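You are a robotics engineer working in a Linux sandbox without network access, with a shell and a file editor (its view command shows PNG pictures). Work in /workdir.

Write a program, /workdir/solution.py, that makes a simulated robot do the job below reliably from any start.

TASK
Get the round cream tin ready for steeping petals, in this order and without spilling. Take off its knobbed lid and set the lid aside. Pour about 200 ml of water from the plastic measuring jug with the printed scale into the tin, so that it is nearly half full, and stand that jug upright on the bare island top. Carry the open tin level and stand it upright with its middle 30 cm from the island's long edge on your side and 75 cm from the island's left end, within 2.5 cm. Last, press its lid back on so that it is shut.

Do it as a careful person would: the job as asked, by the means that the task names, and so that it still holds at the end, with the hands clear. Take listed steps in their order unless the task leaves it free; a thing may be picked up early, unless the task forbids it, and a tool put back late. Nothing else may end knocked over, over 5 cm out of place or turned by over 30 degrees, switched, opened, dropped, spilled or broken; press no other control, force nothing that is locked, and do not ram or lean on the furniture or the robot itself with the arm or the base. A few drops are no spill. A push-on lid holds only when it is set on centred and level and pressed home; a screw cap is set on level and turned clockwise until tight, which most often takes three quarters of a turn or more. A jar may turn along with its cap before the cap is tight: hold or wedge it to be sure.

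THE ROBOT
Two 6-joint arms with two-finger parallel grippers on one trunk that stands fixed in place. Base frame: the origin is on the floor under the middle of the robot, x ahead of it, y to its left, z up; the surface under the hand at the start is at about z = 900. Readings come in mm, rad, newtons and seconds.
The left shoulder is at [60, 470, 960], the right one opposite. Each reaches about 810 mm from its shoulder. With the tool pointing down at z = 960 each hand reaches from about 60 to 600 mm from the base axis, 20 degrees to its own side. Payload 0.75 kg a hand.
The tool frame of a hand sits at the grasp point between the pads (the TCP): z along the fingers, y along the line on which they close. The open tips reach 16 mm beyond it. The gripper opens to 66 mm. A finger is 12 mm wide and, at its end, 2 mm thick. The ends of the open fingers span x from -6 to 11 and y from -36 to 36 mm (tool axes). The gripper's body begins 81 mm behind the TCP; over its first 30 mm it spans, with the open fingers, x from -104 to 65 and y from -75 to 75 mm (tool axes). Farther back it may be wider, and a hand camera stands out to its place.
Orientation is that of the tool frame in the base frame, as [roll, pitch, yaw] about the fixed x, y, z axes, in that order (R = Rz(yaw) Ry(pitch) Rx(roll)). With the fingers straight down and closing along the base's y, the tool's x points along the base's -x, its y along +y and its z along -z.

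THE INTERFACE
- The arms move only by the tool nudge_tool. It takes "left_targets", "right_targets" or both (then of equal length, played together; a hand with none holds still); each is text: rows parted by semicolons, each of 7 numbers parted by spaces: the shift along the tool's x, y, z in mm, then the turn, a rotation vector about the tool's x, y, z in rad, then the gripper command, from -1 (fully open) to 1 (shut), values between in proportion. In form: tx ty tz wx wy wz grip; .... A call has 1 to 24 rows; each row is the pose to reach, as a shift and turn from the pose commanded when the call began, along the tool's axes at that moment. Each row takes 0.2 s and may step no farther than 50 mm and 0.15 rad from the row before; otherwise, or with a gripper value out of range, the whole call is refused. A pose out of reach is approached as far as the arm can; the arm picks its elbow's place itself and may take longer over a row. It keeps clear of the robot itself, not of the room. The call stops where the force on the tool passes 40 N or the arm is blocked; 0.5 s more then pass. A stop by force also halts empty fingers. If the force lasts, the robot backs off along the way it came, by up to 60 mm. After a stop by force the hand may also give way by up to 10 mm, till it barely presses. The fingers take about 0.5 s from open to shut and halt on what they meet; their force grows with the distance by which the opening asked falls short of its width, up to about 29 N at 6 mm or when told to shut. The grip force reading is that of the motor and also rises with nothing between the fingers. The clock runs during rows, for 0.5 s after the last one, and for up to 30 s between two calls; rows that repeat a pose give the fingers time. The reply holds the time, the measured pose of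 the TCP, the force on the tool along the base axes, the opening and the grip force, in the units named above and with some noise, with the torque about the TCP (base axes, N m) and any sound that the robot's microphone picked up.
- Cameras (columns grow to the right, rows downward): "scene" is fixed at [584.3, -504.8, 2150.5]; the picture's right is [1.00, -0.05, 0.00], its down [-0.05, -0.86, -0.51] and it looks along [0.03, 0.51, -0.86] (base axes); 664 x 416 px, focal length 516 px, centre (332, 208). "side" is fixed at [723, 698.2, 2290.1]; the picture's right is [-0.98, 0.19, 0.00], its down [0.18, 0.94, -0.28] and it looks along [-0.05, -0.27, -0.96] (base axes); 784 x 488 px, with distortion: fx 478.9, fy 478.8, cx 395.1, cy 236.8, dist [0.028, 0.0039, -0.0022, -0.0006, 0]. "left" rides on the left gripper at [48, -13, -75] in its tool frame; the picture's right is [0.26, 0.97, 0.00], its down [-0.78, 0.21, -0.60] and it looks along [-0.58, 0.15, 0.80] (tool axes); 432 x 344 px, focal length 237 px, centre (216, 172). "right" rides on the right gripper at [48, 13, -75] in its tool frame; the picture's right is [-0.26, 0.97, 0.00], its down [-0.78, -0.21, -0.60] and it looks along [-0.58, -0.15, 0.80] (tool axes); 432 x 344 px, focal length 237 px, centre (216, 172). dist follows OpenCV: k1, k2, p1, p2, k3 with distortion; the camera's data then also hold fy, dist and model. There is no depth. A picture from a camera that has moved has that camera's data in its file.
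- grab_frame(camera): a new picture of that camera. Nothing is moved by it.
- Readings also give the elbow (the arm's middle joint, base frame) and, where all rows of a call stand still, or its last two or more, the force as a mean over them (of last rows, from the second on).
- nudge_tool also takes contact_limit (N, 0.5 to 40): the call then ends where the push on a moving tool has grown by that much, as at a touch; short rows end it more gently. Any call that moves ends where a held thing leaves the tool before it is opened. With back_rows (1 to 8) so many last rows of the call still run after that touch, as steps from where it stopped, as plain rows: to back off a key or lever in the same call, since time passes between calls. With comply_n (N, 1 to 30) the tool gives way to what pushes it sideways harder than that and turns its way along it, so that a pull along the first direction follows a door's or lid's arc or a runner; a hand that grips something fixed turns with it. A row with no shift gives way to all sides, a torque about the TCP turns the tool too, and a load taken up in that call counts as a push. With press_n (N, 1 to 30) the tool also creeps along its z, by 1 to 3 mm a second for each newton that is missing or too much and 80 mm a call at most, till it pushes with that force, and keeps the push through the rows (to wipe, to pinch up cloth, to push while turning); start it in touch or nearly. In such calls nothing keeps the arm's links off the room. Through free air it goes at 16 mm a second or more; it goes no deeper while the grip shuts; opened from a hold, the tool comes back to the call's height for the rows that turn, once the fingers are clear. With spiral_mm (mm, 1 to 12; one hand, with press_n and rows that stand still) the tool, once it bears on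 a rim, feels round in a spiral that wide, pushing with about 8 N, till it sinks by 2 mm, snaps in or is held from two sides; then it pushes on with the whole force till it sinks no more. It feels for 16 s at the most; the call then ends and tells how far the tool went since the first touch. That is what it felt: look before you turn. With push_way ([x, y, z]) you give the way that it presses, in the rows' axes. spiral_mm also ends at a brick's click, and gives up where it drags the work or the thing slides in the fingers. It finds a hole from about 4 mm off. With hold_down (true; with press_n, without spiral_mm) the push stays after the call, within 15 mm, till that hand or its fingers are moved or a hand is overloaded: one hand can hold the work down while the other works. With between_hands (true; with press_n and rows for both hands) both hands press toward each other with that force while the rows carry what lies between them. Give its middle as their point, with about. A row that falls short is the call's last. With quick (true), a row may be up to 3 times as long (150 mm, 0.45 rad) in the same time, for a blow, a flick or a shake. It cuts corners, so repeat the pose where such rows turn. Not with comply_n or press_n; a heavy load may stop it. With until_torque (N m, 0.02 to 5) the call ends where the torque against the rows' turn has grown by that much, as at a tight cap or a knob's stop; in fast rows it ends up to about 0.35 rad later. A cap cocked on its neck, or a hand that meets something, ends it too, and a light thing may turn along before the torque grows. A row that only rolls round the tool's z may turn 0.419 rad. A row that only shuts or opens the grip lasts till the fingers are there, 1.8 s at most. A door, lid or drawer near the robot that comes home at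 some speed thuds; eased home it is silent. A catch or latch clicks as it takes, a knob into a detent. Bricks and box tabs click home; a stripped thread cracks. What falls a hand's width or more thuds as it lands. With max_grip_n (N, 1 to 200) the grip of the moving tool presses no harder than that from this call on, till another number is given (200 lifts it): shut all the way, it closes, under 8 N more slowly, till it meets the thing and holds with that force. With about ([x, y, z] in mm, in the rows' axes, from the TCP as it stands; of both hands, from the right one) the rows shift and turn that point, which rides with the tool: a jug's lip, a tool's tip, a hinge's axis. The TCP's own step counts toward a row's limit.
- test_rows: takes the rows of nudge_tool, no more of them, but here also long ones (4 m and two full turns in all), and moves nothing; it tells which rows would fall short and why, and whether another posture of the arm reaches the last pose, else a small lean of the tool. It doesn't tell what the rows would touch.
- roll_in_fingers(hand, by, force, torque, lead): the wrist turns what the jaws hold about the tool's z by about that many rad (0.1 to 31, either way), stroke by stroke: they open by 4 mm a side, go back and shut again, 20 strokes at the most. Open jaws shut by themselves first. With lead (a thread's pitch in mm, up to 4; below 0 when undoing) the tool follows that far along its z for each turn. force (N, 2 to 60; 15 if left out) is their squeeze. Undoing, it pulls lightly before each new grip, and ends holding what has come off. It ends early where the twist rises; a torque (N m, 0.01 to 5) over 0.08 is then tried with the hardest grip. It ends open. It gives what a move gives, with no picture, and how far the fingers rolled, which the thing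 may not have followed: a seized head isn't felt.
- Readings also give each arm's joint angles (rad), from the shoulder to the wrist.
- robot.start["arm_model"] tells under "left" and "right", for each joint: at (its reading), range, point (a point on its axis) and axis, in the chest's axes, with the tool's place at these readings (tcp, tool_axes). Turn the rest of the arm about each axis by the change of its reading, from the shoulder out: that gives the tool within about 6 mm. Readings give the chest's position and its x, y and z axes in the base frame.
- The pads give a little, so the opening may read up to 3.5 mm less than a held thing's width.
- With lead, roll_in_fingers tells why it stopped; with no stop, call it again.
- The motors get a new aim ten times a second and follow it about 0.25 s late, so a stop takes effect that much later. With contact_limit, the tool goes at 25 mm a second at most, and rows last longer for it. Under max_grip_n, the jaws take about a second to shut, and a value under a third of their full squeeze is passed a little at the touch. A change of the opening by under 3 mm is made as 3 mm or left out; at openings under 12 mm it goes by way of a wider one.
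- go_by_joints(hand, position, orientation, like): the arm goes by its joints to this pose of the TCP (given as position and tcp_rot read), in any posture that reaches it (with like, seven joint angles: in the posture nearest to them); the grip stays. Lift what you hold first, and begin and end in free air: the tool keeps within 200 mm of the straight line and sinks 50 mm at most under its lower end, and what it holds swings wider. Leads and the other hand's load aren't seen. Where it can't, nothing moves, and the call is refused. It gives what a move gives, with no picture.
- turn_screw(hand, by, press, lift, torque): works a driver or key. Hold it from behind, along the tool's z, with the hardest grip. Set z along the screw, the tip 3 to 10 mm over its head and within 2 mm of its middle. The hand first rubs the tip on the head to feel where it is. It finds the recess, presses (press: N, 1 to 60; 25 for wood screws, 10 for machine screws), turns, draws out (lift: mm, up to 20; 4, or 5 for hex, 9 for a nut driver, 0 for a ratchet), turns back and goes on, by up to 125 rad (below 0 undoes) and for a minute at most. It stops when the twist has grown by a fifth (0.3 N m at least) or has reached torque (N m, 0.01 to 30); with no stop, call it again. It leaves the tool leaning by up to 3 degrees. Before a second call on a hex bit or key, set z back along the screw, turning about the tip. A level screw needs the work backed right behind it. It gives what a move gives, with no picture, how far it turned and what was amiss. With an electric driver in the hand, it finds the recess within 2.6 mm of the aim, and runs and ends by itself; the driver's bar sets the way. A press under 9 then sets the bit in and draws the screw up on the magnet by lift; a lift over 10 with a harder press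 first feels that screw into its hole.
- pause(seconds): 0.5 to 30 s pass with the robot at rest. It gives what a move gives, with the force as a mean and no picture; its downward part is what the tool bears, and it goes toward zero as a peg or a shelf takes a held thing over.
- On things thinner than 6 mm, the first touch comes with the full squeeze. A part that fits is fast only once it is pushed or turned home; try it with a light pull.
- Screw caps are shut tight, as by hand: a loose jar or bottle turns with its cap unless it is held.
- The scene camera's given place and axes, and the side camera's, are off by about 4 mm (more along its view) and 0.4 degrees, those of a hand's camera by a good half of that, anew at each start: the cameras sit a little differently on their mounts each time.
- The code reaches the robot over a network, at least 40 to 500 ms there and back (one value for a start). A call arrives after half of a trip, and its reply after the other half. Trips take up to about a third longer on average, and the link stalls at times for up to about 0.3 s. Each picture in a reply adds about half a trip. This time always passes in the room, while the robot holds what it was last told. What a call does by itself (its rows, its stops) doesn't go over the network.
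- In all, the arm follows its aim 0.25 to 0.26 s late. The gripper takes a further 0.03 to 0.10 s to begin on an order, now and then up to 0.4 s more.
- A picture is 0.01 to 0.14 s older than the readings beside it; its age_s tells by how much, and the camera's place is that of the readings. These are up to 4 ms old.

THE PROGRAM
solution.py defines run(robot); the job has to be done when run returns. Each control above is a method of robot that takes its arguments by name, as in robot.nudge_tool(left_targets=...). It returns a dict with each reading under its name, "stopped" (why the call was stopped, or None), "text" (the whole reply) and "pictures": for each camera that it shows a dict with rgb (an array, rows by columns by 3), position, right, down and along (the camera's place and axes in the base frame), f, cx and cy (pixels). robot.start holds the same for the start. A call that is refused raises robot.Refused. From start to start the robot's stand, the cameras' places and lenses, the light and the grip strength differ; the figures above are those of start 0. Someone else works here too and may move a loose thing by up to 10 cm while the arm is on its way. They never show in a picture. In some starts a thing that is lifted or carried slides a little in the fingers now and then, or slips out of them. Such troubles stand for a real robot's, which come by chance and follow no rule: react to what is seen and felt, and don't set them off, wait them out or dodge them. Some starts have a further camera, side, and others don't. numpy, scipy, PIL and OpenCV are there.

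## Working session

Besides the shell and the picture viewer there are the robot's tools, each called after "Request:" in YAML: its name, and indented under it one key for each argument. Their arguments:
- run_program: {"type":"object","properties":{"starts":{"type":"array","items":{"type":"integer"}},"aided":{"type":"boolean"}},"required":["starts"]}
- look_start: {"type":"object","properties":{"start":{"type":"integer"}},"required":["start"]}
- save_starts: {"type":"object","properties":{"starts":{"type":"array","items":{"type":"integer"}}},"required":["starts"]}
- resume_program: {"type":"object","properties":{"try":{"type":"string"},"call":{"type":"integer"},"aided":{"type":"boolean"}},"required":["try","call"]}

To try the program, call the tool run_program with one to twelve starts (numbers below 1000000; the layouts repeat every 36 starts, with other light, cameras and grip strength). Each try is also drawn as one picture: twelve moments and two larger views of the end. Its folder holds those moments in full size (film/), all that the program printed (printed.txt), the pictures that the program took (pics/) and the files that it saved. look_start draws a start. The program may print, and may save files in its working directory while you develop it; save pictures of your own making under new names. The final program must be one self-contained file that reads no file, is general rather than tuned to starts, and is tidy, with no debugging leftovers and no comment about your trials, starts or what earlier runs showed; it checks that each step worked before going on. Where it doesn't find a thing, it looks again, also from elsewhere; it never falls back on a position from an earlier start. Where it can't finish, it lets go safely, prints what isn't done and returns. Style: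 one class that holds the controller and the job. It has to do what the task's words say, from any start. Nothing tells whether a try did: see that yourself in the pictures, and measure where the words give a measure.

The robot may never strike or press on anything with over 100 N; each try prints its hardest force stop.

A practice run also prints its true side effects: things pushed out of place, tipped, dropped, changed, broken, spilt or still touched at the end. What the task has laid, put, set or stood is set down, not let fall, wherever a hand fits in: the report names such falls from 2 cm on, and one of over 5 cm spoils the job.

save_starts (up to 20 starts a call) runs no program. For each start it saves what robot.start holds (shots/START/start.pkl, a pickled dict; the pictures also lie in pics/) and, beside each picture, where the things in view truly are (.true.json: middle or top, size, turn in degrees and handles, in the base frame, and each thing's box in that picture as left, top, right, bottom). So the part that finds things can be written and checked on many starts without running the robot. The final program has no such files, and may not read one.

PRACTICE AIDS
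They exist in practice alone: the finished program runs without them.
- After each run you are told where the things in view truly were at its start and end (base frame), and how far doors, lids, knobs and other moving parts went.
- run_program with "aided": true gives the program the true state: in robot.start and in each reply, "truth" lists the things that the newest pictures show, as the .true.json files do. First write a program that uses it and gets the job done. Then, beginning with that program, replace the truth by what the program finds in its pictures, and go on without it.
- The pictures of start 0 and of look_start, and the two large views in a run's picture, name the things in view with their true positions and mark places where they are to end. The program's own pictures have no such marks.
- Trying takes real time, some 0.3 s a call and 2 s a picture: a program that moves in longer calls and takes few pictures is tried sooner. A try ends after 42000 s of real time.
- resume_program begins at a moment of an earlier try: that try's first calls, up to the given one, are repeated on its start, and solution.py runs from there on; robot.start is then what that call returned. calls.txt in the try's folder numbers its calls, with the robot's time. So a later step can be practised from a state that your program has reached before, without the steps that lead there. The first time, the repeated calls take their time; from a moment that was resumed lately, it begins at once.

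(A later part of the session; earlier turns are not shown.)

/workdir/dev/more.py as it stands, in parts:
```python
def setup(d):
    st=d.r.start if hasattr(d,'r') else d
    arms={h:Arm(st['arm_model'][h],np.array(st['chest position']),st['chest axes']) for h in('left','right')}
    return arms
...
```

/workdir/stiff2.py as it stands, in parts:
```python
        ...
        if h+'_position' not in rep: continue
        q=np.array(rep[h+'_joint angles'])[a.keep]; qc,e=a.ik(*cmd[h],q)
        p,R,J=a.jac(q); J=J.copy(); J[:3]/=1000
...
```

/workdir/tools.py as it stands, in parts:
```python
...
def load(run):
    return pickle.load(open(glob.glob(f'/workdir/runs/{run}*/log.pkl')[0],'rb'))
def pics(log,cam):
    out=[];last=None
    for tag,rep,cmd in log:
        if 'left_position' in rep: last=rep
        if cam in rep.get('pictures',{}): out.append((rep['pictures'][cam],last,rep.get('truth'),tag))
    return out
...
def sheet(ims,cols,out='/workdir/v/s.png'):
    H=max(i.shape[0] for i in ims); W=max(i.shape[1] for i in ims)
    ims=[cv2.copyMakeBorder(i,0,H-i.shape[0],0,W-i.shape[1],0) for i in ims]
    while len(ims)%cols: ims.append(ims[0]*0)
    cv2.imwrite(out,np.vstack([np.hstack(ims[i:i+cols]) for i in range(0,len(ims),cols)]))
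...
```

View /workdir/v/s.png

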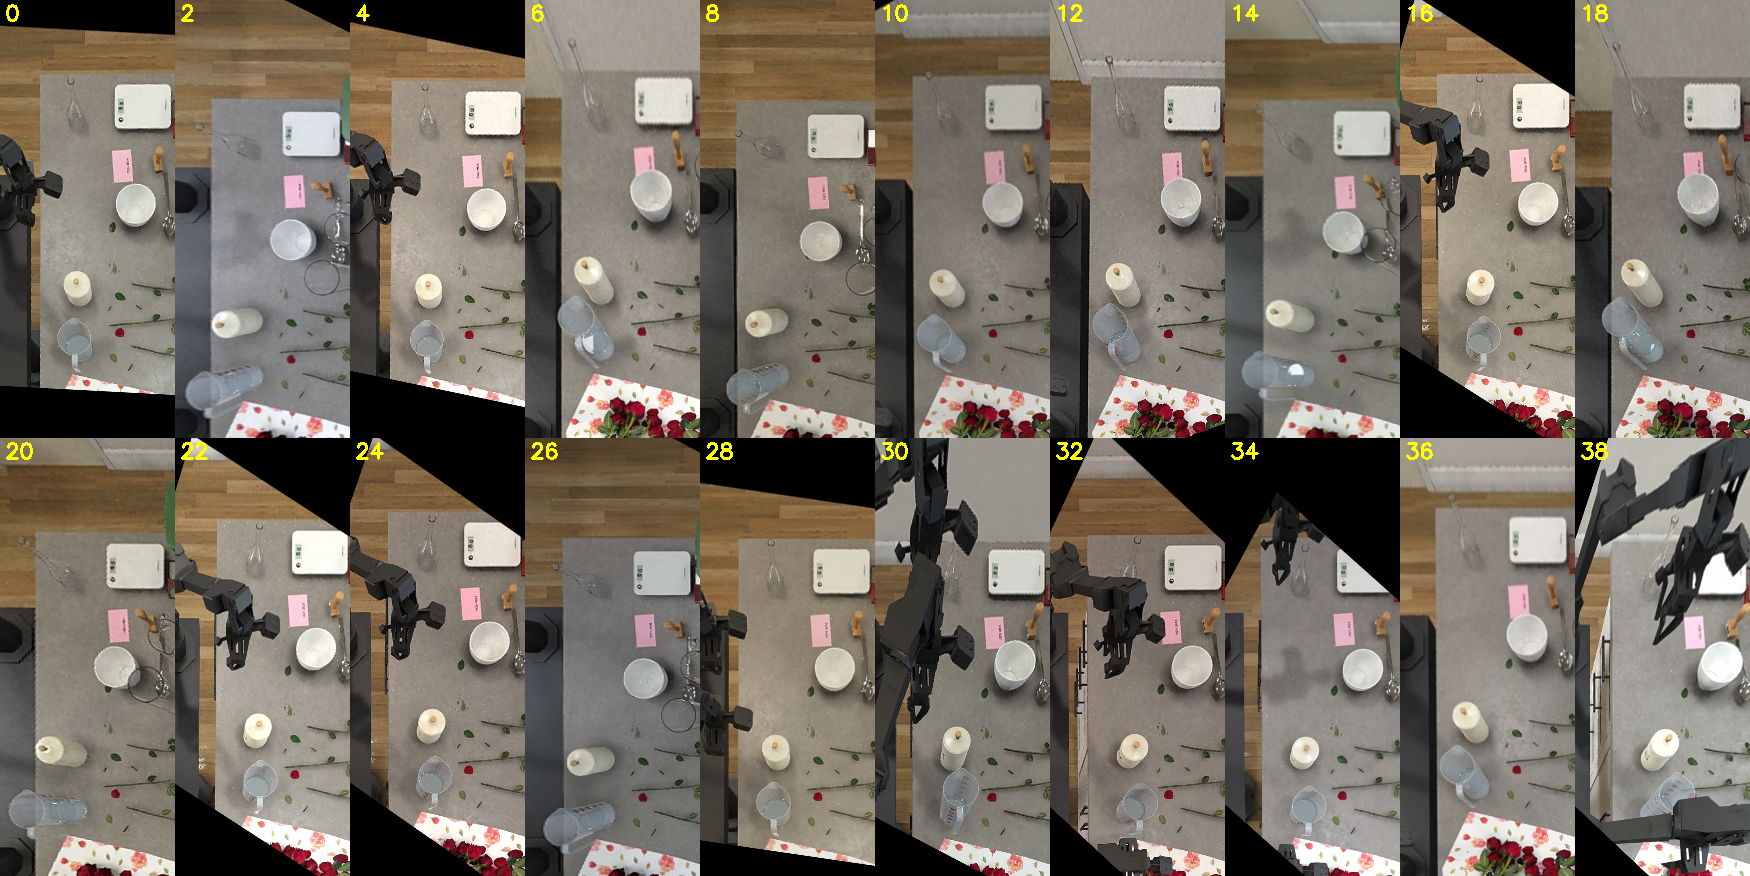

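```bash
mkdir -p /workdir/src && cd /workdir && cat > src/a_geo.py <<'EOF'
"""Open the petal tin, pour 200 ml into it, carry it to its place and shut it again.

The arms' joint errors, the cameras' mounts and the places of the things are
estimated together by one Kalman filter, which lays the edges of simple shape
models on the edges in the pictures. Lengths are in mm, poses are 4 x 4 matrices.
"""
import itertools
from types import SimpleNamespace as Record

import cv2
import numpy as np
from scipy.spatial.transform import Rotation

HANDS = ("left", "right")
UP = np.array([0.0, 0.0, 1.0])
DEG = np.pi / 180
TABLE = 900.0

# The job: the tin's place from the island's near left corner, and the water.
GOAL = np.array([300.0, -750.0, 0.0])
WANTED_ML = 200.0


# ---------------------------------------------------------------- geometry

def unit(v):
    return np.asarray(v, float) / np.linalg.norm(v)


def turn(rotvec):
    return cv2.Rodrigues(np.asarray(rotvec, float))[0]


def rotvec(R):
    return Rotation.from_matrix(R).as_rotvec()


def skew(v):
    return np.array([[0, -v[2], v[1]], [v[2], 0, -v[0]], [-v[1], v[0], 0]])


def pose(p=(0, 0, 0), R=np.eye(3)):
    T = np.eye(4)
    T[:3, :3], T[:3, 3] = R, p
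    return T


def inverse(T):
    return pose(-T[:3, :3].T @ T[:3, 3], T[:3, :3].T)


def apply(T, points):
    return np.asarray(points, float) @ T[:3, :3].T + T[:3, 3]


def lifted(T, height):
    return pose(height * UP) @ T


def between(A, B, part):
    swing = rotvec(B[:3, :3] @ A[:3, :3].T)
    return pose(A[:3, 3] + part * (B[:3, 3] - A[:3, 3]), turn(part * swing) @ A[:3, :3])


def gap(A, B):
    """The distance and the angle between two poses."""
    return np.linalg.norm(A[:3, 3] - B[:3, 3]), np.linalg.norm(rotvec(A[:3, :3].T @ B[:3, :3]))


def heading(v):
    return np.arctan2(v[1], v[0])


def direction(azimuth, elevation=0.0):
    return np.array([np.cos(azimuth) * np.cos(elevation), np.sin(azimuth) * np.cos(elevation),
                     np.sin(elevation)])


def tilt(T):
    return np.arccos(np.clip(T[2, 2], -1, 1))


def upright(p, yaw=0.0):
    """The pose of a thing that stands on the island top."""
    return pose([p[0], p[1], TABLE], turn(yaw * UP))


def pointing(azimuth, lean):
    """Tool axes with the fingers leaning from straight down toward an azimuth."""
    return turn(azimuth * UP) @ turn([0, -lean, 0]) @ np.diag([-1.0, 1.0, -1.0])


def eased(count):
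    t = np.arange(1, count + 1) / count
    return t * t * (3 - 2 * t)


def arm_chain(model, chest):
    """The real joints of an arm model, in the base frame."""
    real = [i for i, axis in enumerate(model["axis"]) if np.linalg.norm(axis) > 0.5]
    axes = np.array([unit(model["axis"][i]) for i in real]) @ chest[:3, :3].T
    tool = Rotation.from_matrix(np.transpose(model["tool_axes"])).as_matrix()
    return Record(real=real, at=np.array(model["at"])[real], range=np.array(model["range"])[real],
                  points=apply(chest, model["point"])[real], axes=axes,
                  tool=chest @ pose(model["tcp"], tool))


def forward(arm, q):
    """The tool's pose, the joints' places and their axes."""
    T, points, axes = np.eye(4), [], []
    for point, axis, angle in zip(arm.points, arm.axes, q - arm.at):
        points.append(apply(T, point))
        axes.append(T[:3, :3] @ axis)
        R = turn(axis * angle)
        T = T @ pose(point - R @ point, R)
    return T @ arm.tool, np.array(points), np.array(axes)


def solve(arm, target, q):
    """Joint angles near q that reach a pose, or None."""
    weight = np.array([1, 1, 1, 200, 200, 200.0])
    for _ in range(40):
        T, points, axes = forward(arm, q)
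        miss = weight * np.r_[target[:3, 3] - T[:3, 3], rotvec(target[:3, :3] @ T[:3, :3].T)]
        if np.linalg.norm(miss) < 0.05:
            return q
        J = weight[:, None] * np.hstack([np.cross(axes, T[:3, 3] - points), axes]).T
        step = np.linalg.solve(J.T @ J + 25 * np.eye(6), J.T @ miss)
        q = np.clip(q + step * min(1, 0.4 / np.abs(step).max()), *arm.range.T)
    return None


# ------------------------------------------------------------------ shapes

def ring(radius, z, count=48):
    angle = np.linspace(-np.pi, np.pi, count + 1)
    return np.c_[radius * np.cos(angle), radius * np.sin(angle), np.full(count + 1, z)]


def lathe(*profile):
    return np.vstack([ring(radius, z) for radius, z in profile])


def box(xs, ys, zs):
    return np.array(list(itertools.product(xs, ys, zs)), float)


def strap(*stations):
    """Points on a strap 20 mm wide and 10 mm thick, from (x, z, slant) along it."""
    section = ring(1.0, 0.0, 16)
    return np.vstack([np.outer(5 * section[:, 0], direction(0, slant * DEG))
                      + np.outer(section[:, 1], [0, 10, 0]) + [x, 0, z] for x, z, slant in stations])


def jug_rim():
    angle = np.linspace(-np.pi, np.pi, 91)
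    return ring(58.6 + 10.5 * np.exp(-(angle / (14 * DEG)) ** 2), 144.0, 90)


TIN_RADIUS, TIN_HEIGHT, TIN_FLOOR, TIN_ML_PER_MM = 47.6, 80.0, 3.5, 6.8
LID_SEAT = pose([0, 0, 67.0])
KNOB = np.array([0.0, 0.0, 37.0])
SPOUT = np.array([69.0, 0.0, 144.0])

# A thing's origin is the middle of its foot; the jug's x points to the spout. The
# outlines of the bodies show as steps in a picture, the rims as thin bright lines.
SHAPES = {
    "tin": Record(bodies=[lathe((46.5, 0.3), (47.9, 2.5), (47.9, 80))],
                  rims=[ring(TIN_RADIUS, TIN_HEIGHT)]),
    "lid": Record(bodies=[lathe((50.4, 0.5), (50.4, 14), (48.5, 17.5), (38, 20.5), (10, 23)),
                          lathe((8, 32.5), (11, 36), (11, 38), (9, 41), (4, 43))], rims=[]),
    "jug": Record(bodies=[lathe((48, 0.3), (49.5, 3), (59.5, 143)),
                          strap((-60, 131, 90), (-82, 129, 110), (-92, 123, 140), (-96, 112, 175)),
                          strap((-96, 112, 0), (-90, 30, 0))], rims=[jug_rim()]),
    "island": Record(bodies=[], rims=[]),
}
FINGER = np.vstack([box((-7, 8), (-1, 3), (17,)), box((-26, 28), (-1, 42), (-62,))])
GRIPPER = box((-104, 65), (-75, 75), (-81, -130))


# ---------------------------------------------------------------- pictures

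def project(view, points):
    """Pixels of points that are given in the camera's axes."""
    x, y = np.moveaxis(points[..., :2] / np.maximum(points[..., 2:], 1.0), -1, 0)
    k1, k2, p1, p2, k3 = view.dist
    if k1:
        r2 = np.minimum(x * x + y * y, 4.0)
        swell = 1 + r2 * (k1 + r2 * (k2 + r2 * k3))
        x, y = (x * swell + 2 * p1 * x * y + p2 * (r2 + 2 * x * x),
                y * swell + 2 * p2 * x * y + p1 * (r2 + 2 * y * y))
    return np.stack([x, y], -1) * view.focus + view.centre


def sample(image, pixels):
    """The image's values at an array of pixels; 0 outside of it."""
    return cv2.remap(image, pixels.astype(np.float32), None, cv2.INTER_LINEAR)


def outline(view, points):
    """The closed line of those points of a convex body that make its outline."""
    points = points[points[:, 2] > 5]
    if len(points) < 4:
        return np.zeros((0, 3))
    order = cv2.convexHull(project(view, points).astype(np.float32), returnPoints=False)[:, 0]
    return points[np.r_[order, order[0]]]


def depth_inside(view, line, pixels):
    """How far pixels lie inside of a convex outline."""
    corners = project(view, line)
    sides = np.diff(corners, axis=0)
    inward = sides[:, ::-1] * [-1, 1] / (np.linalg.norm(sides, axis=1, keepdims=True) + 1e-9)
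    return (pixels @ inward.T - (corners[:-1] * inward).sum(1)).min(1)


def spaced(view, line, spacing):
    """Points along a line, evenly spaced in the picture, and the normals there."""
    steps = np.diff(project(view, line), axis=0)
    length = np.linalg.norm(steps, axis=1) * (np.minimum(line[1:, 2], line[:-1, 2]) > 5)
    run = np.r_[0, np.cumsum(length)]
    at = np.arange(spacing / 2, run[-1], spacing)
    k = np.searchsorted(run, at) - 1
    points = line[k] + ((at - run[k]) / length[k])[:, None] * (line[k + 1] - line[k])
    return points, steps[k][:, ::-1] * [1, -1] / length[k, None]


def edge_field(view, blur):
    """Each pixel's edge direction as a doubled angle, so that clutter cancels out."""
    image = np.log(view.rgb + 25)
    gx, gy = cv2.Sobel(image, -1, 1, 0) / 8, cv2.Sobel(image, -1, 0, 1) / 8
    parts = np.dstack([(gx * gx - gy * gy).mean(2), (2 * gx * gy).mean(2), (gx * gx + gy * gy).mean(2)])
    parts = cv2.GaussianBlur(parts / (np.sqrt(parts[..., 2:]) + 0.01), None, blur)
    return parts[..., :2] / (parts[..., 2:] + 0.01) * (view.free[..., None] > 0)


def edge_peaks(view, edges, reach):
    """Offsets and strengths of the picture's edges across each model edge."""
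    across = np.arange(-reach - 2, reach + 2.1, 0.5)
    normals = edges.normals * edges.grain[:, None]
    line = edges.pixels[:, None] + across[:, None] * normals[:, None]
    along = normals[:, None, ::-1] * [1, -1]
    colour = sum(sample(view.rgb, line + k * along) for k in (-1, 0, 1)) / 3
    grey = colour.mean(2)
    step = np.linalg.norm(colour[:, 6:-2] - colour[:, 2:-6], axis=2) / 1.7
    flanks = np.array([grey[:, :-8], grey[:, 8:]])
    ridge = 1.5 * (grey[:, 4:-4] - (flanks.max(0) + flanks.mean(0)) / 2)
    response = np.where(edges.rim[:, None], ridge, step) / (grey.mean(1, keepdims=True) + 25)
    before, here, after = response[:, :-2], response[:, 1:-1], response[:, 2:]
    offsets = across[5:-5] + 0.25 * np.clip((after - before) / np.maximum(2 * here - before - after, 1e-6), -1, 1)
    clear = sample(view.free, line)[:, 5:-5] > 0.99
    strength = np.clip((here - 0.015) / 0.05, 0, 1) * ((here >= before) & (here > after) & clear)
    return offsets, strength * np.clip(2 * here / (here.max(1, keepdims=True) + 1e-6), 0, 1)


EOF
cat > src/b_est.py <<'EOF'
class TinJob:
    """Controls both arms, keeps the estimate of the room and does the job."""

    def __init__(self, robot):
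        self.robot = robot
        start = robot.start
        chest = pose(start["chest position"], Rotation.from_matrix(np.transpose(start["chest axes"])).as_matrix())
        self.arms = {hand: arm_chain(start["arm_model"][hand], chest) for hand in HANDS}
        self.take_readings(start)
        self.fixed = [camera for camera in ("side", "scene") if camera in start["pictures"]]

        names = [*HANDS, *(hand + " play" for hand in HANDS), *SHAPES,
                 *(camera + " camera" for camera in start["pictures"])]
        self.slot = {name: slice(6 * i, 6 * i + 6) for i, name in enumerate(names)}
        self.x = np.zeros(6 * len(names))
        self.P = np.zeros((len(self.x), len(self.x)))
        self.mount = {}
        for hand in HANDS:
            self.doubt(hand, np.array([1, 1.2, 1.5, 2, 2, 2]) * DEG)
            self.doubt(hand + " play", PLAY)
        for camera, picture in start["pictures"].items():
            given = self.given_pose(picture)
            if camera in HANDS:
                given = inverse(forward(self.arms[camera], self.q[camera])[0]) @ given
                self.put(camera + " camera", camera, given, [1.5] * 3 + [0.25 * DEG] * 3)
            else:
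                self.put(camera + " camera", None, given, [4] * 3 + [0.4 * DEG] * 3)
        self.setup_motion()

    # ------------------------------------------------------------ estimate

    def take_readings(self, reply):
        self.reply = reply
        self.q = {hand: np.array(reply[hand + "_joint angles"])[self.arms[hand].real] for hand in HANDS}

    @staticmethod
    def given_pose(picture):
        axes = np.transpose([picture["right"], picture["down"], picture["along"]])
        return pose(picture["position"], Rotation.from_matrix(axes).as_matrix())

    def doubt(self, name, spread):
        self.P[self.slot[name], self.slot[name]] += np.diag(np.square(spread))

    def put(self, name, parent, T, spread):
        """Start a new estimate: a pose in the frame of a parent, or of the base."""
        slot = self.slot[name]
        self.mount[name] = (parent, T)
        self.x[slot] = self.P[slot] = self.P[:, slot] = 0
        self.doubt(name, spread)

    def stand(self, name, T, spread, swing=0.0):
        """Note that a thing stands on the island top at about this pose."""
        self.put(name, None, upright(T[:3, 3], heading(T[:3, 0])), [spread, spread, 0, 0, 0, swing])

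    def joint_error(self, hand):
        return self.x[self.slot[hand]] + self.x[self.slot[hand + " play"]]

    def frame(self, name):
        """A pose in the base frame, and its twist for a change of each unknown."""
        slot = self.slot[name]
        if name in HANDS:
            T, points, axes = forward(self.arms[name], self.q[name] + self.joint_error(name))
            twists = np.zeros((6, len(self.x)))
            twists[:, slot] = twists[:, self.slot[name + " play"]] = np.hstack([np.cross(points, axes), axes]).T
            return T, twists
        parent, base = self.mount[name]
        outer, twists = self.frame(parent) if parent else (np.eye(4), np.zeros((6, len(self.x))))
        change, R = self.x[slot], outer[:3, :3]
        T = outer @ pose(base[:3, 3] + change[:3], turn(change[3:]) @ base[:3, :3])
        twists[:, slot] = np.block([[R, skew(T[:3, 3]) @ R], [0 * R, R]])
        return T, twists

    def where(self, name):
        return self.frame(name)[0]

    def place(self, name):
        return self.frame(name)[0][:3, 3]

    def snapshot(self):
        return self.x.copy(), self.P.copy(), dict(self.mount)

    def restore(self, snapshot):
        self.x, self.P, self.mount = (part.copy() for part in snapshot)

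    # -------------------------------------------------------------- seeing

    def picture(self, camera):
        return self.view_of(camera, self.robot.grab_frame(camera=camera)["pictures"][camera])

    def view_of(self, camera, picture):
        """A picture with its lens data and a mask of what the robot leaves free."""
        view = Record(camera=camera + " camera", rgb=np.asarray(picture["rgb"], np.float32),
                      focus=np.array([picture["f"], picture.get("fy", picture["f"])]),
                      centre=np.array([picture["cx"], picture["cy"]]) - 0.5,
                      dist=picture.get("dist", [0] * 5))
        if camera in HANDS:
            tool = self.given_pose(picture) @ inverse(self.mount[view.camera][1])
            q = solve(self.arms[camera], tool, self.q[camera])
            self.q[camera] = self.q[camera] if q is None else q
        view.free = np.zeros(view.rgb.shape[:2], np.float32)
        view.free[3:-3, 3:-3] = 1
        back = inverse(self.where(view.camera))
        for hand in HANDS:
            for body in self.robot_bodies(hand, camera != hand):
                line = outline(view, apply(back, body))
                if len(line):
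                    cv2.fillConvexPoly(view.free, np.clip(project(view, line), -3e4, 3e4).astype(np.int32), 0)
        return view

    def robot_bodies(self, hand, whole):
        """Convex bodies round a hand's fingers and, if asked, the rest of its arm."""
        T, joints, _ = forward(self.arms[hand], self.q[hand] + self.joint_error(hand))
        finger = FINGER + [0, self.reply[hand + "_width"] / 2, 0]
        bodies = [apply(T, finger), apply(T, finger * [1, -1, 1])]
        if whole:
            corners = box(*[(-30, 30)] * 3)
            links = [joints[1], joints[2], joints[4], apply(T, [0, 0, -130])]
            bodies += [apply(T, GRIPPER)] + [np.vstack([a + corners, b + corners]) for a, b in zip(links, links[1:])]
        return bodies

    def model_edges(self, view, names, plain=False):
        """Points on the visible edges of some things; plain leaves out the jug's handle."""
        camera = self.where(view.camera)
        lines = []
        for owner, name in enumerate(names):
            T = inverse(camera) @ self.where(name)
            shape = SHAPES[name]
            for k, body in enumerate(shape.bodies[:1] if plain and name == "jug" else shape.bodies):
                lines.append(Record(line=outline(view, apply(T, body)), owner=owner, rim=False, T=T,
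                                    front=name == "lid" and k == 1, top=body[:, 2].max() if shape.rims and not k else np.inf))
            lines += [Record(line=apply(T, rim), owner=owner, rim=True, T=T, front=False, top=np.inf)
                      for rim in shape.rims]
            if name == "island":
                lines += [Record(line=apply(T, np.outer(np.arange(10, reach, 20), way)), owner=owner, rim=False, T=T,
                                 front=True, top=np.inf) for way, reach in (([1, 0, 0], 450), ([0, -1, 0], 1100))]
        lines = [item for item in lines if len(item.line)]
        found = []
        for item in lines:
            scale = view.focus[0] / max(np.linalg.norm(item.line.mean(0)), 60)
            points, normals = spaced(view, item.line, max(2.0, 4 * scale))
            pixels = project(view, points)
            keep = apply(inverse(item.T), points)[:, 2] < item.top - 4
            for other in lines:
                hides = not other.rim and names[other.owner] != "island" and (not item.rim or other.owner != item.owner)
                if other is not item and hides and not item.front:
                    keep &= depth_inside(view, other.line, pixels) < -0.5
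            found.append(np.c_[points, pixels, normals, np.tile([item.owner, item.rim], (len(points), 1))][keep])
        table = np.vstack(found + [np.zeros((1, 9))])
        whole = len(table)
        table = table[sample(view.free, table[None, :, 3:5])[0] > 0.99]
        return Record(local=table[:, :3], points=apply(camera, table[:, :3]), pixels=table[:, 3:5],
                      normals=table[:, 5:7], owner=table[:, 7].astype(int), rim=table[:, 8] > 0,
                      grain=np.maximum(1, view.focus[0] / table[:, 2] / 1.3), camera=camera, shown=len(table) / whole)

    def pixel_slopes(self, view, name, points):
        """How the pixels of a thing's points change with the unknowns."""
        camera, twists = self.frame(view.camera)
        twists = self.frame(name)[1] - twists
        local = apply(inverse(camera), points)
        slope = np.stack([project(view, local + 0.1 * axis) - project(view, local) for axis in camera[:3, :3]], -1) / 0.1
        return np.concatenate([slope, np.cross(points[:, None], slope)], -1) @ twists

    def refine(self, view, names, prior):
        """Fit the things to the picture from the present guess; tell how well each fits."""
        for blur in (3.0, 2.0, 1.3, 0.9, 0.7):
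            edges = self.model_edges(view, names)
            if len(edges.points) < 20:
                return np.zeros(len(names))
            offsets, strength = edge_peaks(view, edges, 2 + 2 * np.ceil(blur))
            J = np.zeros((len(offsets), len(self.x)))
            for owner, name in enumerate(names):
                mine = edges.owner == owner
                slopes = self.pixel_slopes(view, name, edges.points[mine])
                J[mine] = np.einsum("ni,nik->nk", edges.normals[mine] / edges.grain[mine, None], slopes)
            step = np.zeros(len(self.x))
            for _ in range(3):
                pull = strength * np.exp(-0.5 * ((offsets - (J @ step)[:, None]) / blur) ** 2)
                total = pull.sum(1) + 1e-9
                weight = total / (total + 0.3) / (EDGE_NOISE * max(1, blur)) ** 2
                information = J.T @ (J * weight[:, None])
                gain = np.linalg.solve(np.eye(len(step)) + self.P @ information, self.P)
                wish = J.T @ (weight * (pull * offsets).sum(1) / total)
                step = prior - self.x + gain @ (wish - information @ (prior - self.x))
            self.x = self.x + step
        self.P = (gain + gain.T) / 2
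        return np.array([pull.max(1)[edges.owner == owner].sum() / max(15, np.sum(edges.owner == owner))
                         for owner in range(len(names))])

    def guesses(self, view, names, field, plain=False):
        """The best of the shifts that the estimate's doubt allows: its score and unknowns."""
        edges = self.model_edges(view, names, plain)
        if len(edges.points) < 20 or edges.shown < 0.3:
            return 0.0, self.x
        middle = edges.points.mean(0)
        slope = self.pixel_slopes(view, names[0], middle[None])[0]
        spread = slope @ self.P @ slope.T + 0.3 * np.eye(2)
        gain = self.P @ slope.T @ np.linalg.inv(spread)
        twists = (self.frame(names[0])[1] - self.frame(view.camera)[1]) @ gain
        sizes, axes = np.linalg.eigh(spread)
        counts = np.minimum(2.5 * np.sqrt(sizes) // field.step, 25).astype(int)
        grid = np.array(list(itertools.product(*(range(-n, n + 1) for n in counts)))) * field.step @ axes.T
        shifts = grid @ (twists[:3] - skew(middle) @ twists[3:]).T @ edges.camera[:3, :3]
        scores = self.agreement(edges, sample(field.image, project(view, edges.local + shifts[:, None])))
        return scores.max() * np.sqrt(edges.shown), self.x + gain @ grid[scores.argmax()]

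    @staticmethod
    def agreement(edges, directions):
        nx, ny = edges.normals.T
        return (directions * np.c_[nx * nx - ny * ny, 2 * nx * ny]).sum(-1).mean(-1)

    def field_for(self, view, point):
        blur = max(1.0, 2.0 * view.focus[0] / np.linalg.norm(point - self.place(view.camera)))
        return Record(image=edge_field(view, blur), step=1.3 * blur)

    def fit(self, view, names):
        """Fit things near where they are thought to be."""
        prior = self.x.copy()
        self.x = self.guesses(view, names, self.field_for(view, self.place(names[0])))[1]
        return self.refine(view, names, prior)

    def search(self, view, names, low, high):
        """Fit a standing thing anywhere in a rectangle of the island top."""
        lead, before = names[0], self.snapshot()
        field = self.field_for(view, np.r_[(low + high) / 2, TABLE])
        tiles = []
        for centre in itertools.product(*(np.arange(a + 35, b + 35, 70) for a, b in zip(low, high))):
            self.restore(before)
            self.stand(lead, upright(centre), 16)
            score, self.x = self.guesses(view, names, field, plain=True)
            tiles.append((score, self.snapshot()))
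        results, tried = [(np.zeros(len(names)), before)], []
        for score, snapshot in sorted(tiles, key=lambda tile: -tile[0])[:12]:
            self.restore(snapshot)
            spot = self.place(lead)
            if score <= 0.1 or len(tried) == 4 or any(np.linalg.norm(spot - other) < 15 for other in tried):
                continue
            tried.append(spot)
            self.stand(lead, upright(spot), 40)
            if lead == "jug":
                self.stand(lead, upright(spot, self.handle_scan(view, field)), 40, 15 * DEG)
            prior = before[0].copy()
            prior[self.slot[lead]] = 0
            quality = self.refine(view, names, prior)
            results.append((quality * self.looks_right(view, names), self.snapshot()))
        self.results = results
        quality, snapshot = max(results, key=lambda result: result[0].mean())
        self.restore(snapshot)
        return quality

    def handle_scan(self, view, field):
        """The jug's turn at which handle and spout agree best with the picture."""
        scores, yaws = [], np.arange(0, 360, 6) * DEG
        for yaw in yaws:
            self.x[self.slot["jug"]][5] = yaw
            edges = self.model_edges(view, ["jug"])
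            scores.append(self.agreement(edges, sample(field.image, edges.pixels[None]))[0] if len(edges.pixels) else 0)
        return yaws[np.argmax(scores)]

    def looks_right(self, view, names):
        return 1.0

EOF
cat > src/const.py <<'EOF'
PLAY = np.array([0.1, 0.25, 0.25, 0.3, 0.3, 0.3]) * DEG
EDGE_NOISE = 1.0

EOF
cat > off.py <<'EOF'
import pickle,glob,json,time,sys
import tools
from tools import load,start,truths,sheet
for f in('a_geo','const','b_est'): exec(open(f'/workdir/src/{f}.py').read())
TinJob.setup_motion=lambda s:None
np.set_printoptions(precision=2,suppress=True,linewidth=170)
def job(st): return TinJob(Record(start=st))
def overlay(j,view,names,size=420,full=False):
    e=j.model_edges(view,names); im=view.rgb[:,:,::-1].astype(np.uint8)
    if full or not len(e.pixels): lo=np.zeros(2); sc=size/max(im.shape[:2])
    else:
        lo=e.pixels.min(0)-10; hi=e.pixels.max(0)+10; sc=size/(hi-lo).max()
    im=cv2.warpAffine(im,np.array([[sc,0,-lo[0]*sc],[0,sc,-lo[1]*sc]]),(size,size if not full else int(im.shape[0]*sc)),flags=cv2.INTER_CUBIC)
    if len(e.pixels):
        o,s=edge_peaks(view,e,3); g=(s*np.exp(-.5*(o/.7)**2)).max(1)
        for p,k in zip((e.pixels-lo)*sc,g): cv2.circle(im,(int(p[0]*16),int(p[1]*16)),20,(0,200,0) if k>.4 else(255,0,255),-1,cv2.LINE_AA,4)
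    return im
def label(im,t): cv2.putText(im,t,(4,16),0,.5,(0,0,0),3); cv2.putText(im,t,(4,16),0,.5,(0,255,255),1); return im
EOF
cat > t1.py <<'EOF'
from off import *
L=load('006'); j=job(L[0][1])
j.stand('tin',upright([410,70]),10); j.put('lid','tin',LID_SEAT,[0]*6); j.stand('jug',upright([410,-151],np.pi/2),10,.1)
ims=[]
for tag,rep,cmd in L:
    if 'left_position' in rep: j.take_readings(rep)
    for cam,p in rep.get('pictures',{}).items():
        if cam not in HANDS or tag=='start': continue
        j.x[j.slot[cam+' play']]=0; j.P[j.slot[cam+' play']]=0; j.P[:,j.slot[cam+' play']]=0; j.doubt(cam+' play',PLAY)
        v=j.view_of(cam,p); out=[]
        for names in(['tin','lid'],['jug']):
            e=j.model_edges(v,names)
            if e.shown<.6: continue
            s=j.snapshot(); t=time.time(); q=j.fit(v,names); out.append((names[0],q.round(2).tolist(),round(time.time()-t,2)))
            ims.append(label(overlay(j,v,names,290),f'{len(ims)} {q}'))
            if q.mean()<.4: j.restore(s)
        print(cam,out,j.x[j.slot[cam]]/DEG,j.x[j.slot[cam+' play']]/DEG,j.place('tin')[:2],j.place('jug')[:2])
sheet(ims[:30],6)
EOF
python3 t1.py
```

```text
right [('tin', [0.9, 0.91], 0.08), ('jug', [0.81], 0.04)] [ 0.04  0.03  0.79  1.96 -2.01 -4.01] [ 0.    0.    0.02  0.04 -0.05 -0.09] [417.57  78.05] [ 414.61 -143.4 ]
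right [('tin', [0.67, 0.88], 0.04), ('jug', [0.78], 0.04)] [ 0.04  0.05  0.7   2.06 -2.06 -3.9 ] [ 0.02 -0.06 -0.01 -0.01 -0.02 -0.07] [418.77  78.42] [ 415.45 -143.15]
right [('tin', [0.51, 0.79], 0.04), ('jug', [0.71], 0.04)] [ 0.05  0.19  0.46  2.08 -1.96 -3.85] [ 0.01 -0.07  0.01 -0.03  0.04  0.06] [419.36  79.22] [ 416.29 -142.45]
right [('jug', [0.76], 0.04)] [-0.    0.08  0.63  2.05 -2.01 -3.94] [-0.02  0.01 -0.01 -0.    0.02 -0.17] [418.78  78.91] [ 415.61 -142.79]
right [('tin', [0.76, 0.9], 0.04), ('jug', [0.81], 0.03)] [-0.16  0.15  0.37  2.04 -1.62 -4.32] [-0.08  0.03 -0.06  0.02  0.05  0.16] [416.51  77.8 ] [ 414.84 -144.14]
right [('tin', [0.44, 0.69], 0.03), ('jug', [0.7], 0.03)] [-0.16  0.13  0.15  2.05 -1.42 -4.19] [ 0.12  0.   -0.15 -0.09  0.04 -0.03] [416.48  77.68] [ 414.36 -144.21]
right [('tin', [0.54, 0.65], 0.03), ('jug', [0.63], 0.03)] [-0.27  0.04  0.13  1.97 -1.19 -4.58] [ 0.09 -0.03 -0.03 -0.12 -0.06 -0.08] [414.38  75.93] [ 413.19 -145.7 ]
right [('jug', [0.65], 0.03)] [-0.3   0.08  0.07  1.88 -1.12 -4.74] [ 0.03  0.04  0.   -0.1  -0.13 -0.13] [413.75  75.42] [ 412.98 -146.14]
right [('jug', [0.75], 0.03)] [-0.32  0.09  0.01  1.86 -1.09 -4.78] [ 0.02  0.17 -0.02  0.06 -0.16 -0.07] [413.46  75.29] [ 412.85 -146.31]
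right [('jug', [0.7], 0.03)] [-0.32  0.1  -0.03  1.86 -0.97 -4.84] [-0.01 -0.17  0.05 -0.08  0.27 -0.02] [413.41  75.27] [ 412.97 -146.32]
right [('jug', [0.7], 0.03)] [-0.31  0.17 -0.14  1.82 -0.87 -4.84] [-0.01 -0.04 -0.04 -0.07  0.15  0.07] [413.48  75.29] [ 413.17 -146.31]
right [('jug', [0.58], 0.04)] [-0.32  0.12 -0.11  1.85 -0.9  -4.81] [-0.01 -0.13 -0.03  0.09 -0.06  0.09] [413.58  75.34] [ 413.15 -146.26]
right [('tin', [0.97, 0.87], 0.04), ('jug', [0.7], 0.04)] [-0.34 -0.05  0.14  1.84 -1.03 -4.93] [-0.04 -0.21  0.22  0.01 -0.13 -0.24] [413.39  73.51] [ 412.88 -146.62]
right [('jug', [0.81], 0.03)] [-0.35 -0.07  0.16  1.84 -1.05 -4.99] [-0.01 -0.05  0.14 -0.07 -0.19 -0.07] [413.29  73.48] [ 412.91 -146.68]
right [('jug', [0.78], 0.03)] [-0.36 -0.07  0.13  1.84 -1.02 -5.03] [-0.02 -0.12  0.   -0.14  0.03 -0.03] [413.23  73.51] [ 412.97 -146.67]
right [('tin', [0.8, 0.92], 0.04), ('jug', [0.77], 0.03)] [-0.41 -0.03  0.11  1.88 -1.02 -5.22] [-0.13 -0.06 -0.01  0.06  0.15 -0.09] [413.    73.31] [ 413.24 -146.75]
right [('tin', [0.98, 0.93], 0.04), ('jug', [0.74], 0.03)] [-0.42 -0.02  0.09  1.89 -1.01 -5.27] [-0.07 -0.11  0.    0.01  0.02 -0.11] [412.9  73.3] [ 413.29 -146.7 ]
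right [('jug', [0.7], 0.03)] [-0.42 -0.01  0.14  1.91 -1.05 -5.27] [-0.09  0.2   0.03  0.16  0.02 -0.08] [412.82  73.39] [ 413.2  -146.63]
right [('tin', [0.86, 0.9], 0.04), ('jug', [0.8], 0.03)] [-0.4   0.02  0.14  1.94 -1.06 -5.27] [-0.09  0.11 -0.08  0.19  0.18 -0.11] [412.66  73.67] [ 413.12 -146.38]
right [('tin', [0.98, 0.94], 0.04)] [-0.4   0.01  0.14  1.94 -1.06 -5.26] [-0.01 -0.18 -0.01 -0.05  0.13  0.04] [412.69  73.73] [ 413.12 -146.35]
right [('tin', [0.96, 0.89], 0.03)] [-0.4  -0.01  0.15  1.94 -1.06 -5.26] [-0.01 -0.12 -0.   -0.08  0.08  0.02] [412.65  73.77] [ 413.08 -146.33]
right [('tin', [0.98, 0.89], 0.03)] [-0.38 -0.01  0.15  1.93 -1.06 -5.25] [ 0.01 -0.12 -0.01 -0.04  0.08 -0.03] [412.62  73.86] [ 413.04 -146.25]
right [('tin', [0.98, 0.94], 0.03)] [-0.37 -0.02  0.15  1.93 -1.06 -5.24] [-0.   -0.16 -0.04 -0.03  0.07  0.01] [412.55  73.94] [ 412.99 -146.18]
right [('jug', [0.78], 0.03)] [-0.38 -0.03  0.16  1.93 -1.06 -5.27] [-0.01 -0.    0.16 -0.06 -0.12 -0.14] [412.51  73.95] [ 412.97 -146.2 ]
left [('tin', [0.96, 0.92], 0.05)] [-0.21 -0.15  0.28  1.32  0.34  0.44] [-0.   -0.01  0.01  0.03  0.01  0.01] [413.89  73.04] [ 413.79 -147.1 ]
left [('tin', [0.96, 0.78], 0.04), ('jug', [0.63], 0.03)] [-0.91 -0.75  1.    1.41  0.48 -3.15] [-0.02  0.04 -0.02 -0.09 -0.07 -0.08] [411.2   74.42] [ 412.21 -145.65]
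left [('tin', [0.98, 0.61], 0.03)] [-1.09 -0.62  0.78  1.57  0.59 -3.37] [-0.    0.12 -0.06  0.08 -0.03 -0.03] [411.44  74.31] [ 412.35 -145.76]
left [('tin', [0.98, 0.74], 0.03)] [-1.05 -0.55  0.72  1.54  0.58 -3.35] [ 0.02  0.04 -0.    0.04 -0.04 -0.04] [411.41  74.33] [ 412.33 -145.74]
left [('tin', [0.97, 0.95], 0.03)] [-1.17 -0.4   0.45  1.62  0.6  -3.63] [-0.01 -0.17 -0.01  0.08  0.08  0.01] [412.83  73.46] [ 413.17 -146.61]
left [('tin', [0.93, 0.93], 0.03)] [-1.29 -0.23  0.26  1.74  0.68 -3.73] [-0.05 -0.06  0.03  0.13  0.13  0.13] [413.36  73.09] [ 413.48 -146.97]
left [('tin', [0.96, 0.85], 0.03), ('jug', [0.53], 0.03)] [-1.16 -0.4   0.55  1.64  0.66 -3.6 ] [ 0.01  0.06 -0.01 -0.15  0.27 -0.08] [411.71  73.79] [ 412.52 -146.21]
left [('tin', [0.98, 0.86], 0.03)] [-1.19 -0.39  0.54  1.63  0.7  -3.61] [-0.03  0.02  0.03 -0.02  0.04 -0.01] [411.6   73.86] [ 412.46 -146.14]
left [('tin', [0.0, 0.97], 0.03)] [-1.19 -0.41  0.54  1.63  0.71 -3.61] [-0.   -0.12 -0.03 -0.02  0.06 -0.  ] [411.58  73.86] [ 412.45 -146.14]
left [('tin', [0.97, 0.92], 0.03), ('jug', [0.7], 0.03)] [-1.2  -0.43  0.54  1.63  0.68 -3.56] [ 0.   -0.09 -0.01 -0.02 -0.04  0.18] [411.71  73.79] [ 412.54 -146.24]
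left [('jug', [0.61], 0.03)] [-1.19 -0.48  0.63  1.6   0.62 -3.61] [ 0.04 -0.13  0.02 -0.08  0.1  -0.2 ] [411.71  73.77] [ 412.55 -146.28]
left [('jug', [0.65], 0.03)] [-1.18 -0.51  0.68  1.59  0.63 -3.63] [ 0.04 -0.27  0.08  0.11  0.43 -0.16] [411.66  73.75] [ 412.53 -146.32]
left [('jug', [0.65], 0.03)] [-1.16 -0.52  0.68  1.59  0.65 -3.63] [ 0.06 -0.28  0.1   0.2   0.46 -0.17] [411.58  73.66] [ 412.51 -146.43]
left [('jug', [0.68], 0.03)] [-1.16 -0.54  0.69  1.56  0.67 -3.63] [-0.05 -0.16  0.03 -0.12  0.32  0.02] [411.53  73.76] [ 412.48 -146.36]
left [('tin', [0.34, 0.92], 0.03), ('jug', [0.55], 0.03)] [-1.19 -0.56  0.73  1.6   0.62 -3.63] [-0.   -0.01  0.07  0.03 -0.08  0.13] [411.67  73.7 ] [ 412.57 -146.46]
left [('tin', [0.97, 0.93], 0.03), ('jug', [0.6], 0.03)] [-1.2  -0.56  0.74  1.6   0.61 -3.61] [ 0.   -0.    0.02  0.06 -0.06  0.18] [411.74  73.75] [ 412.63 -146.48]
```

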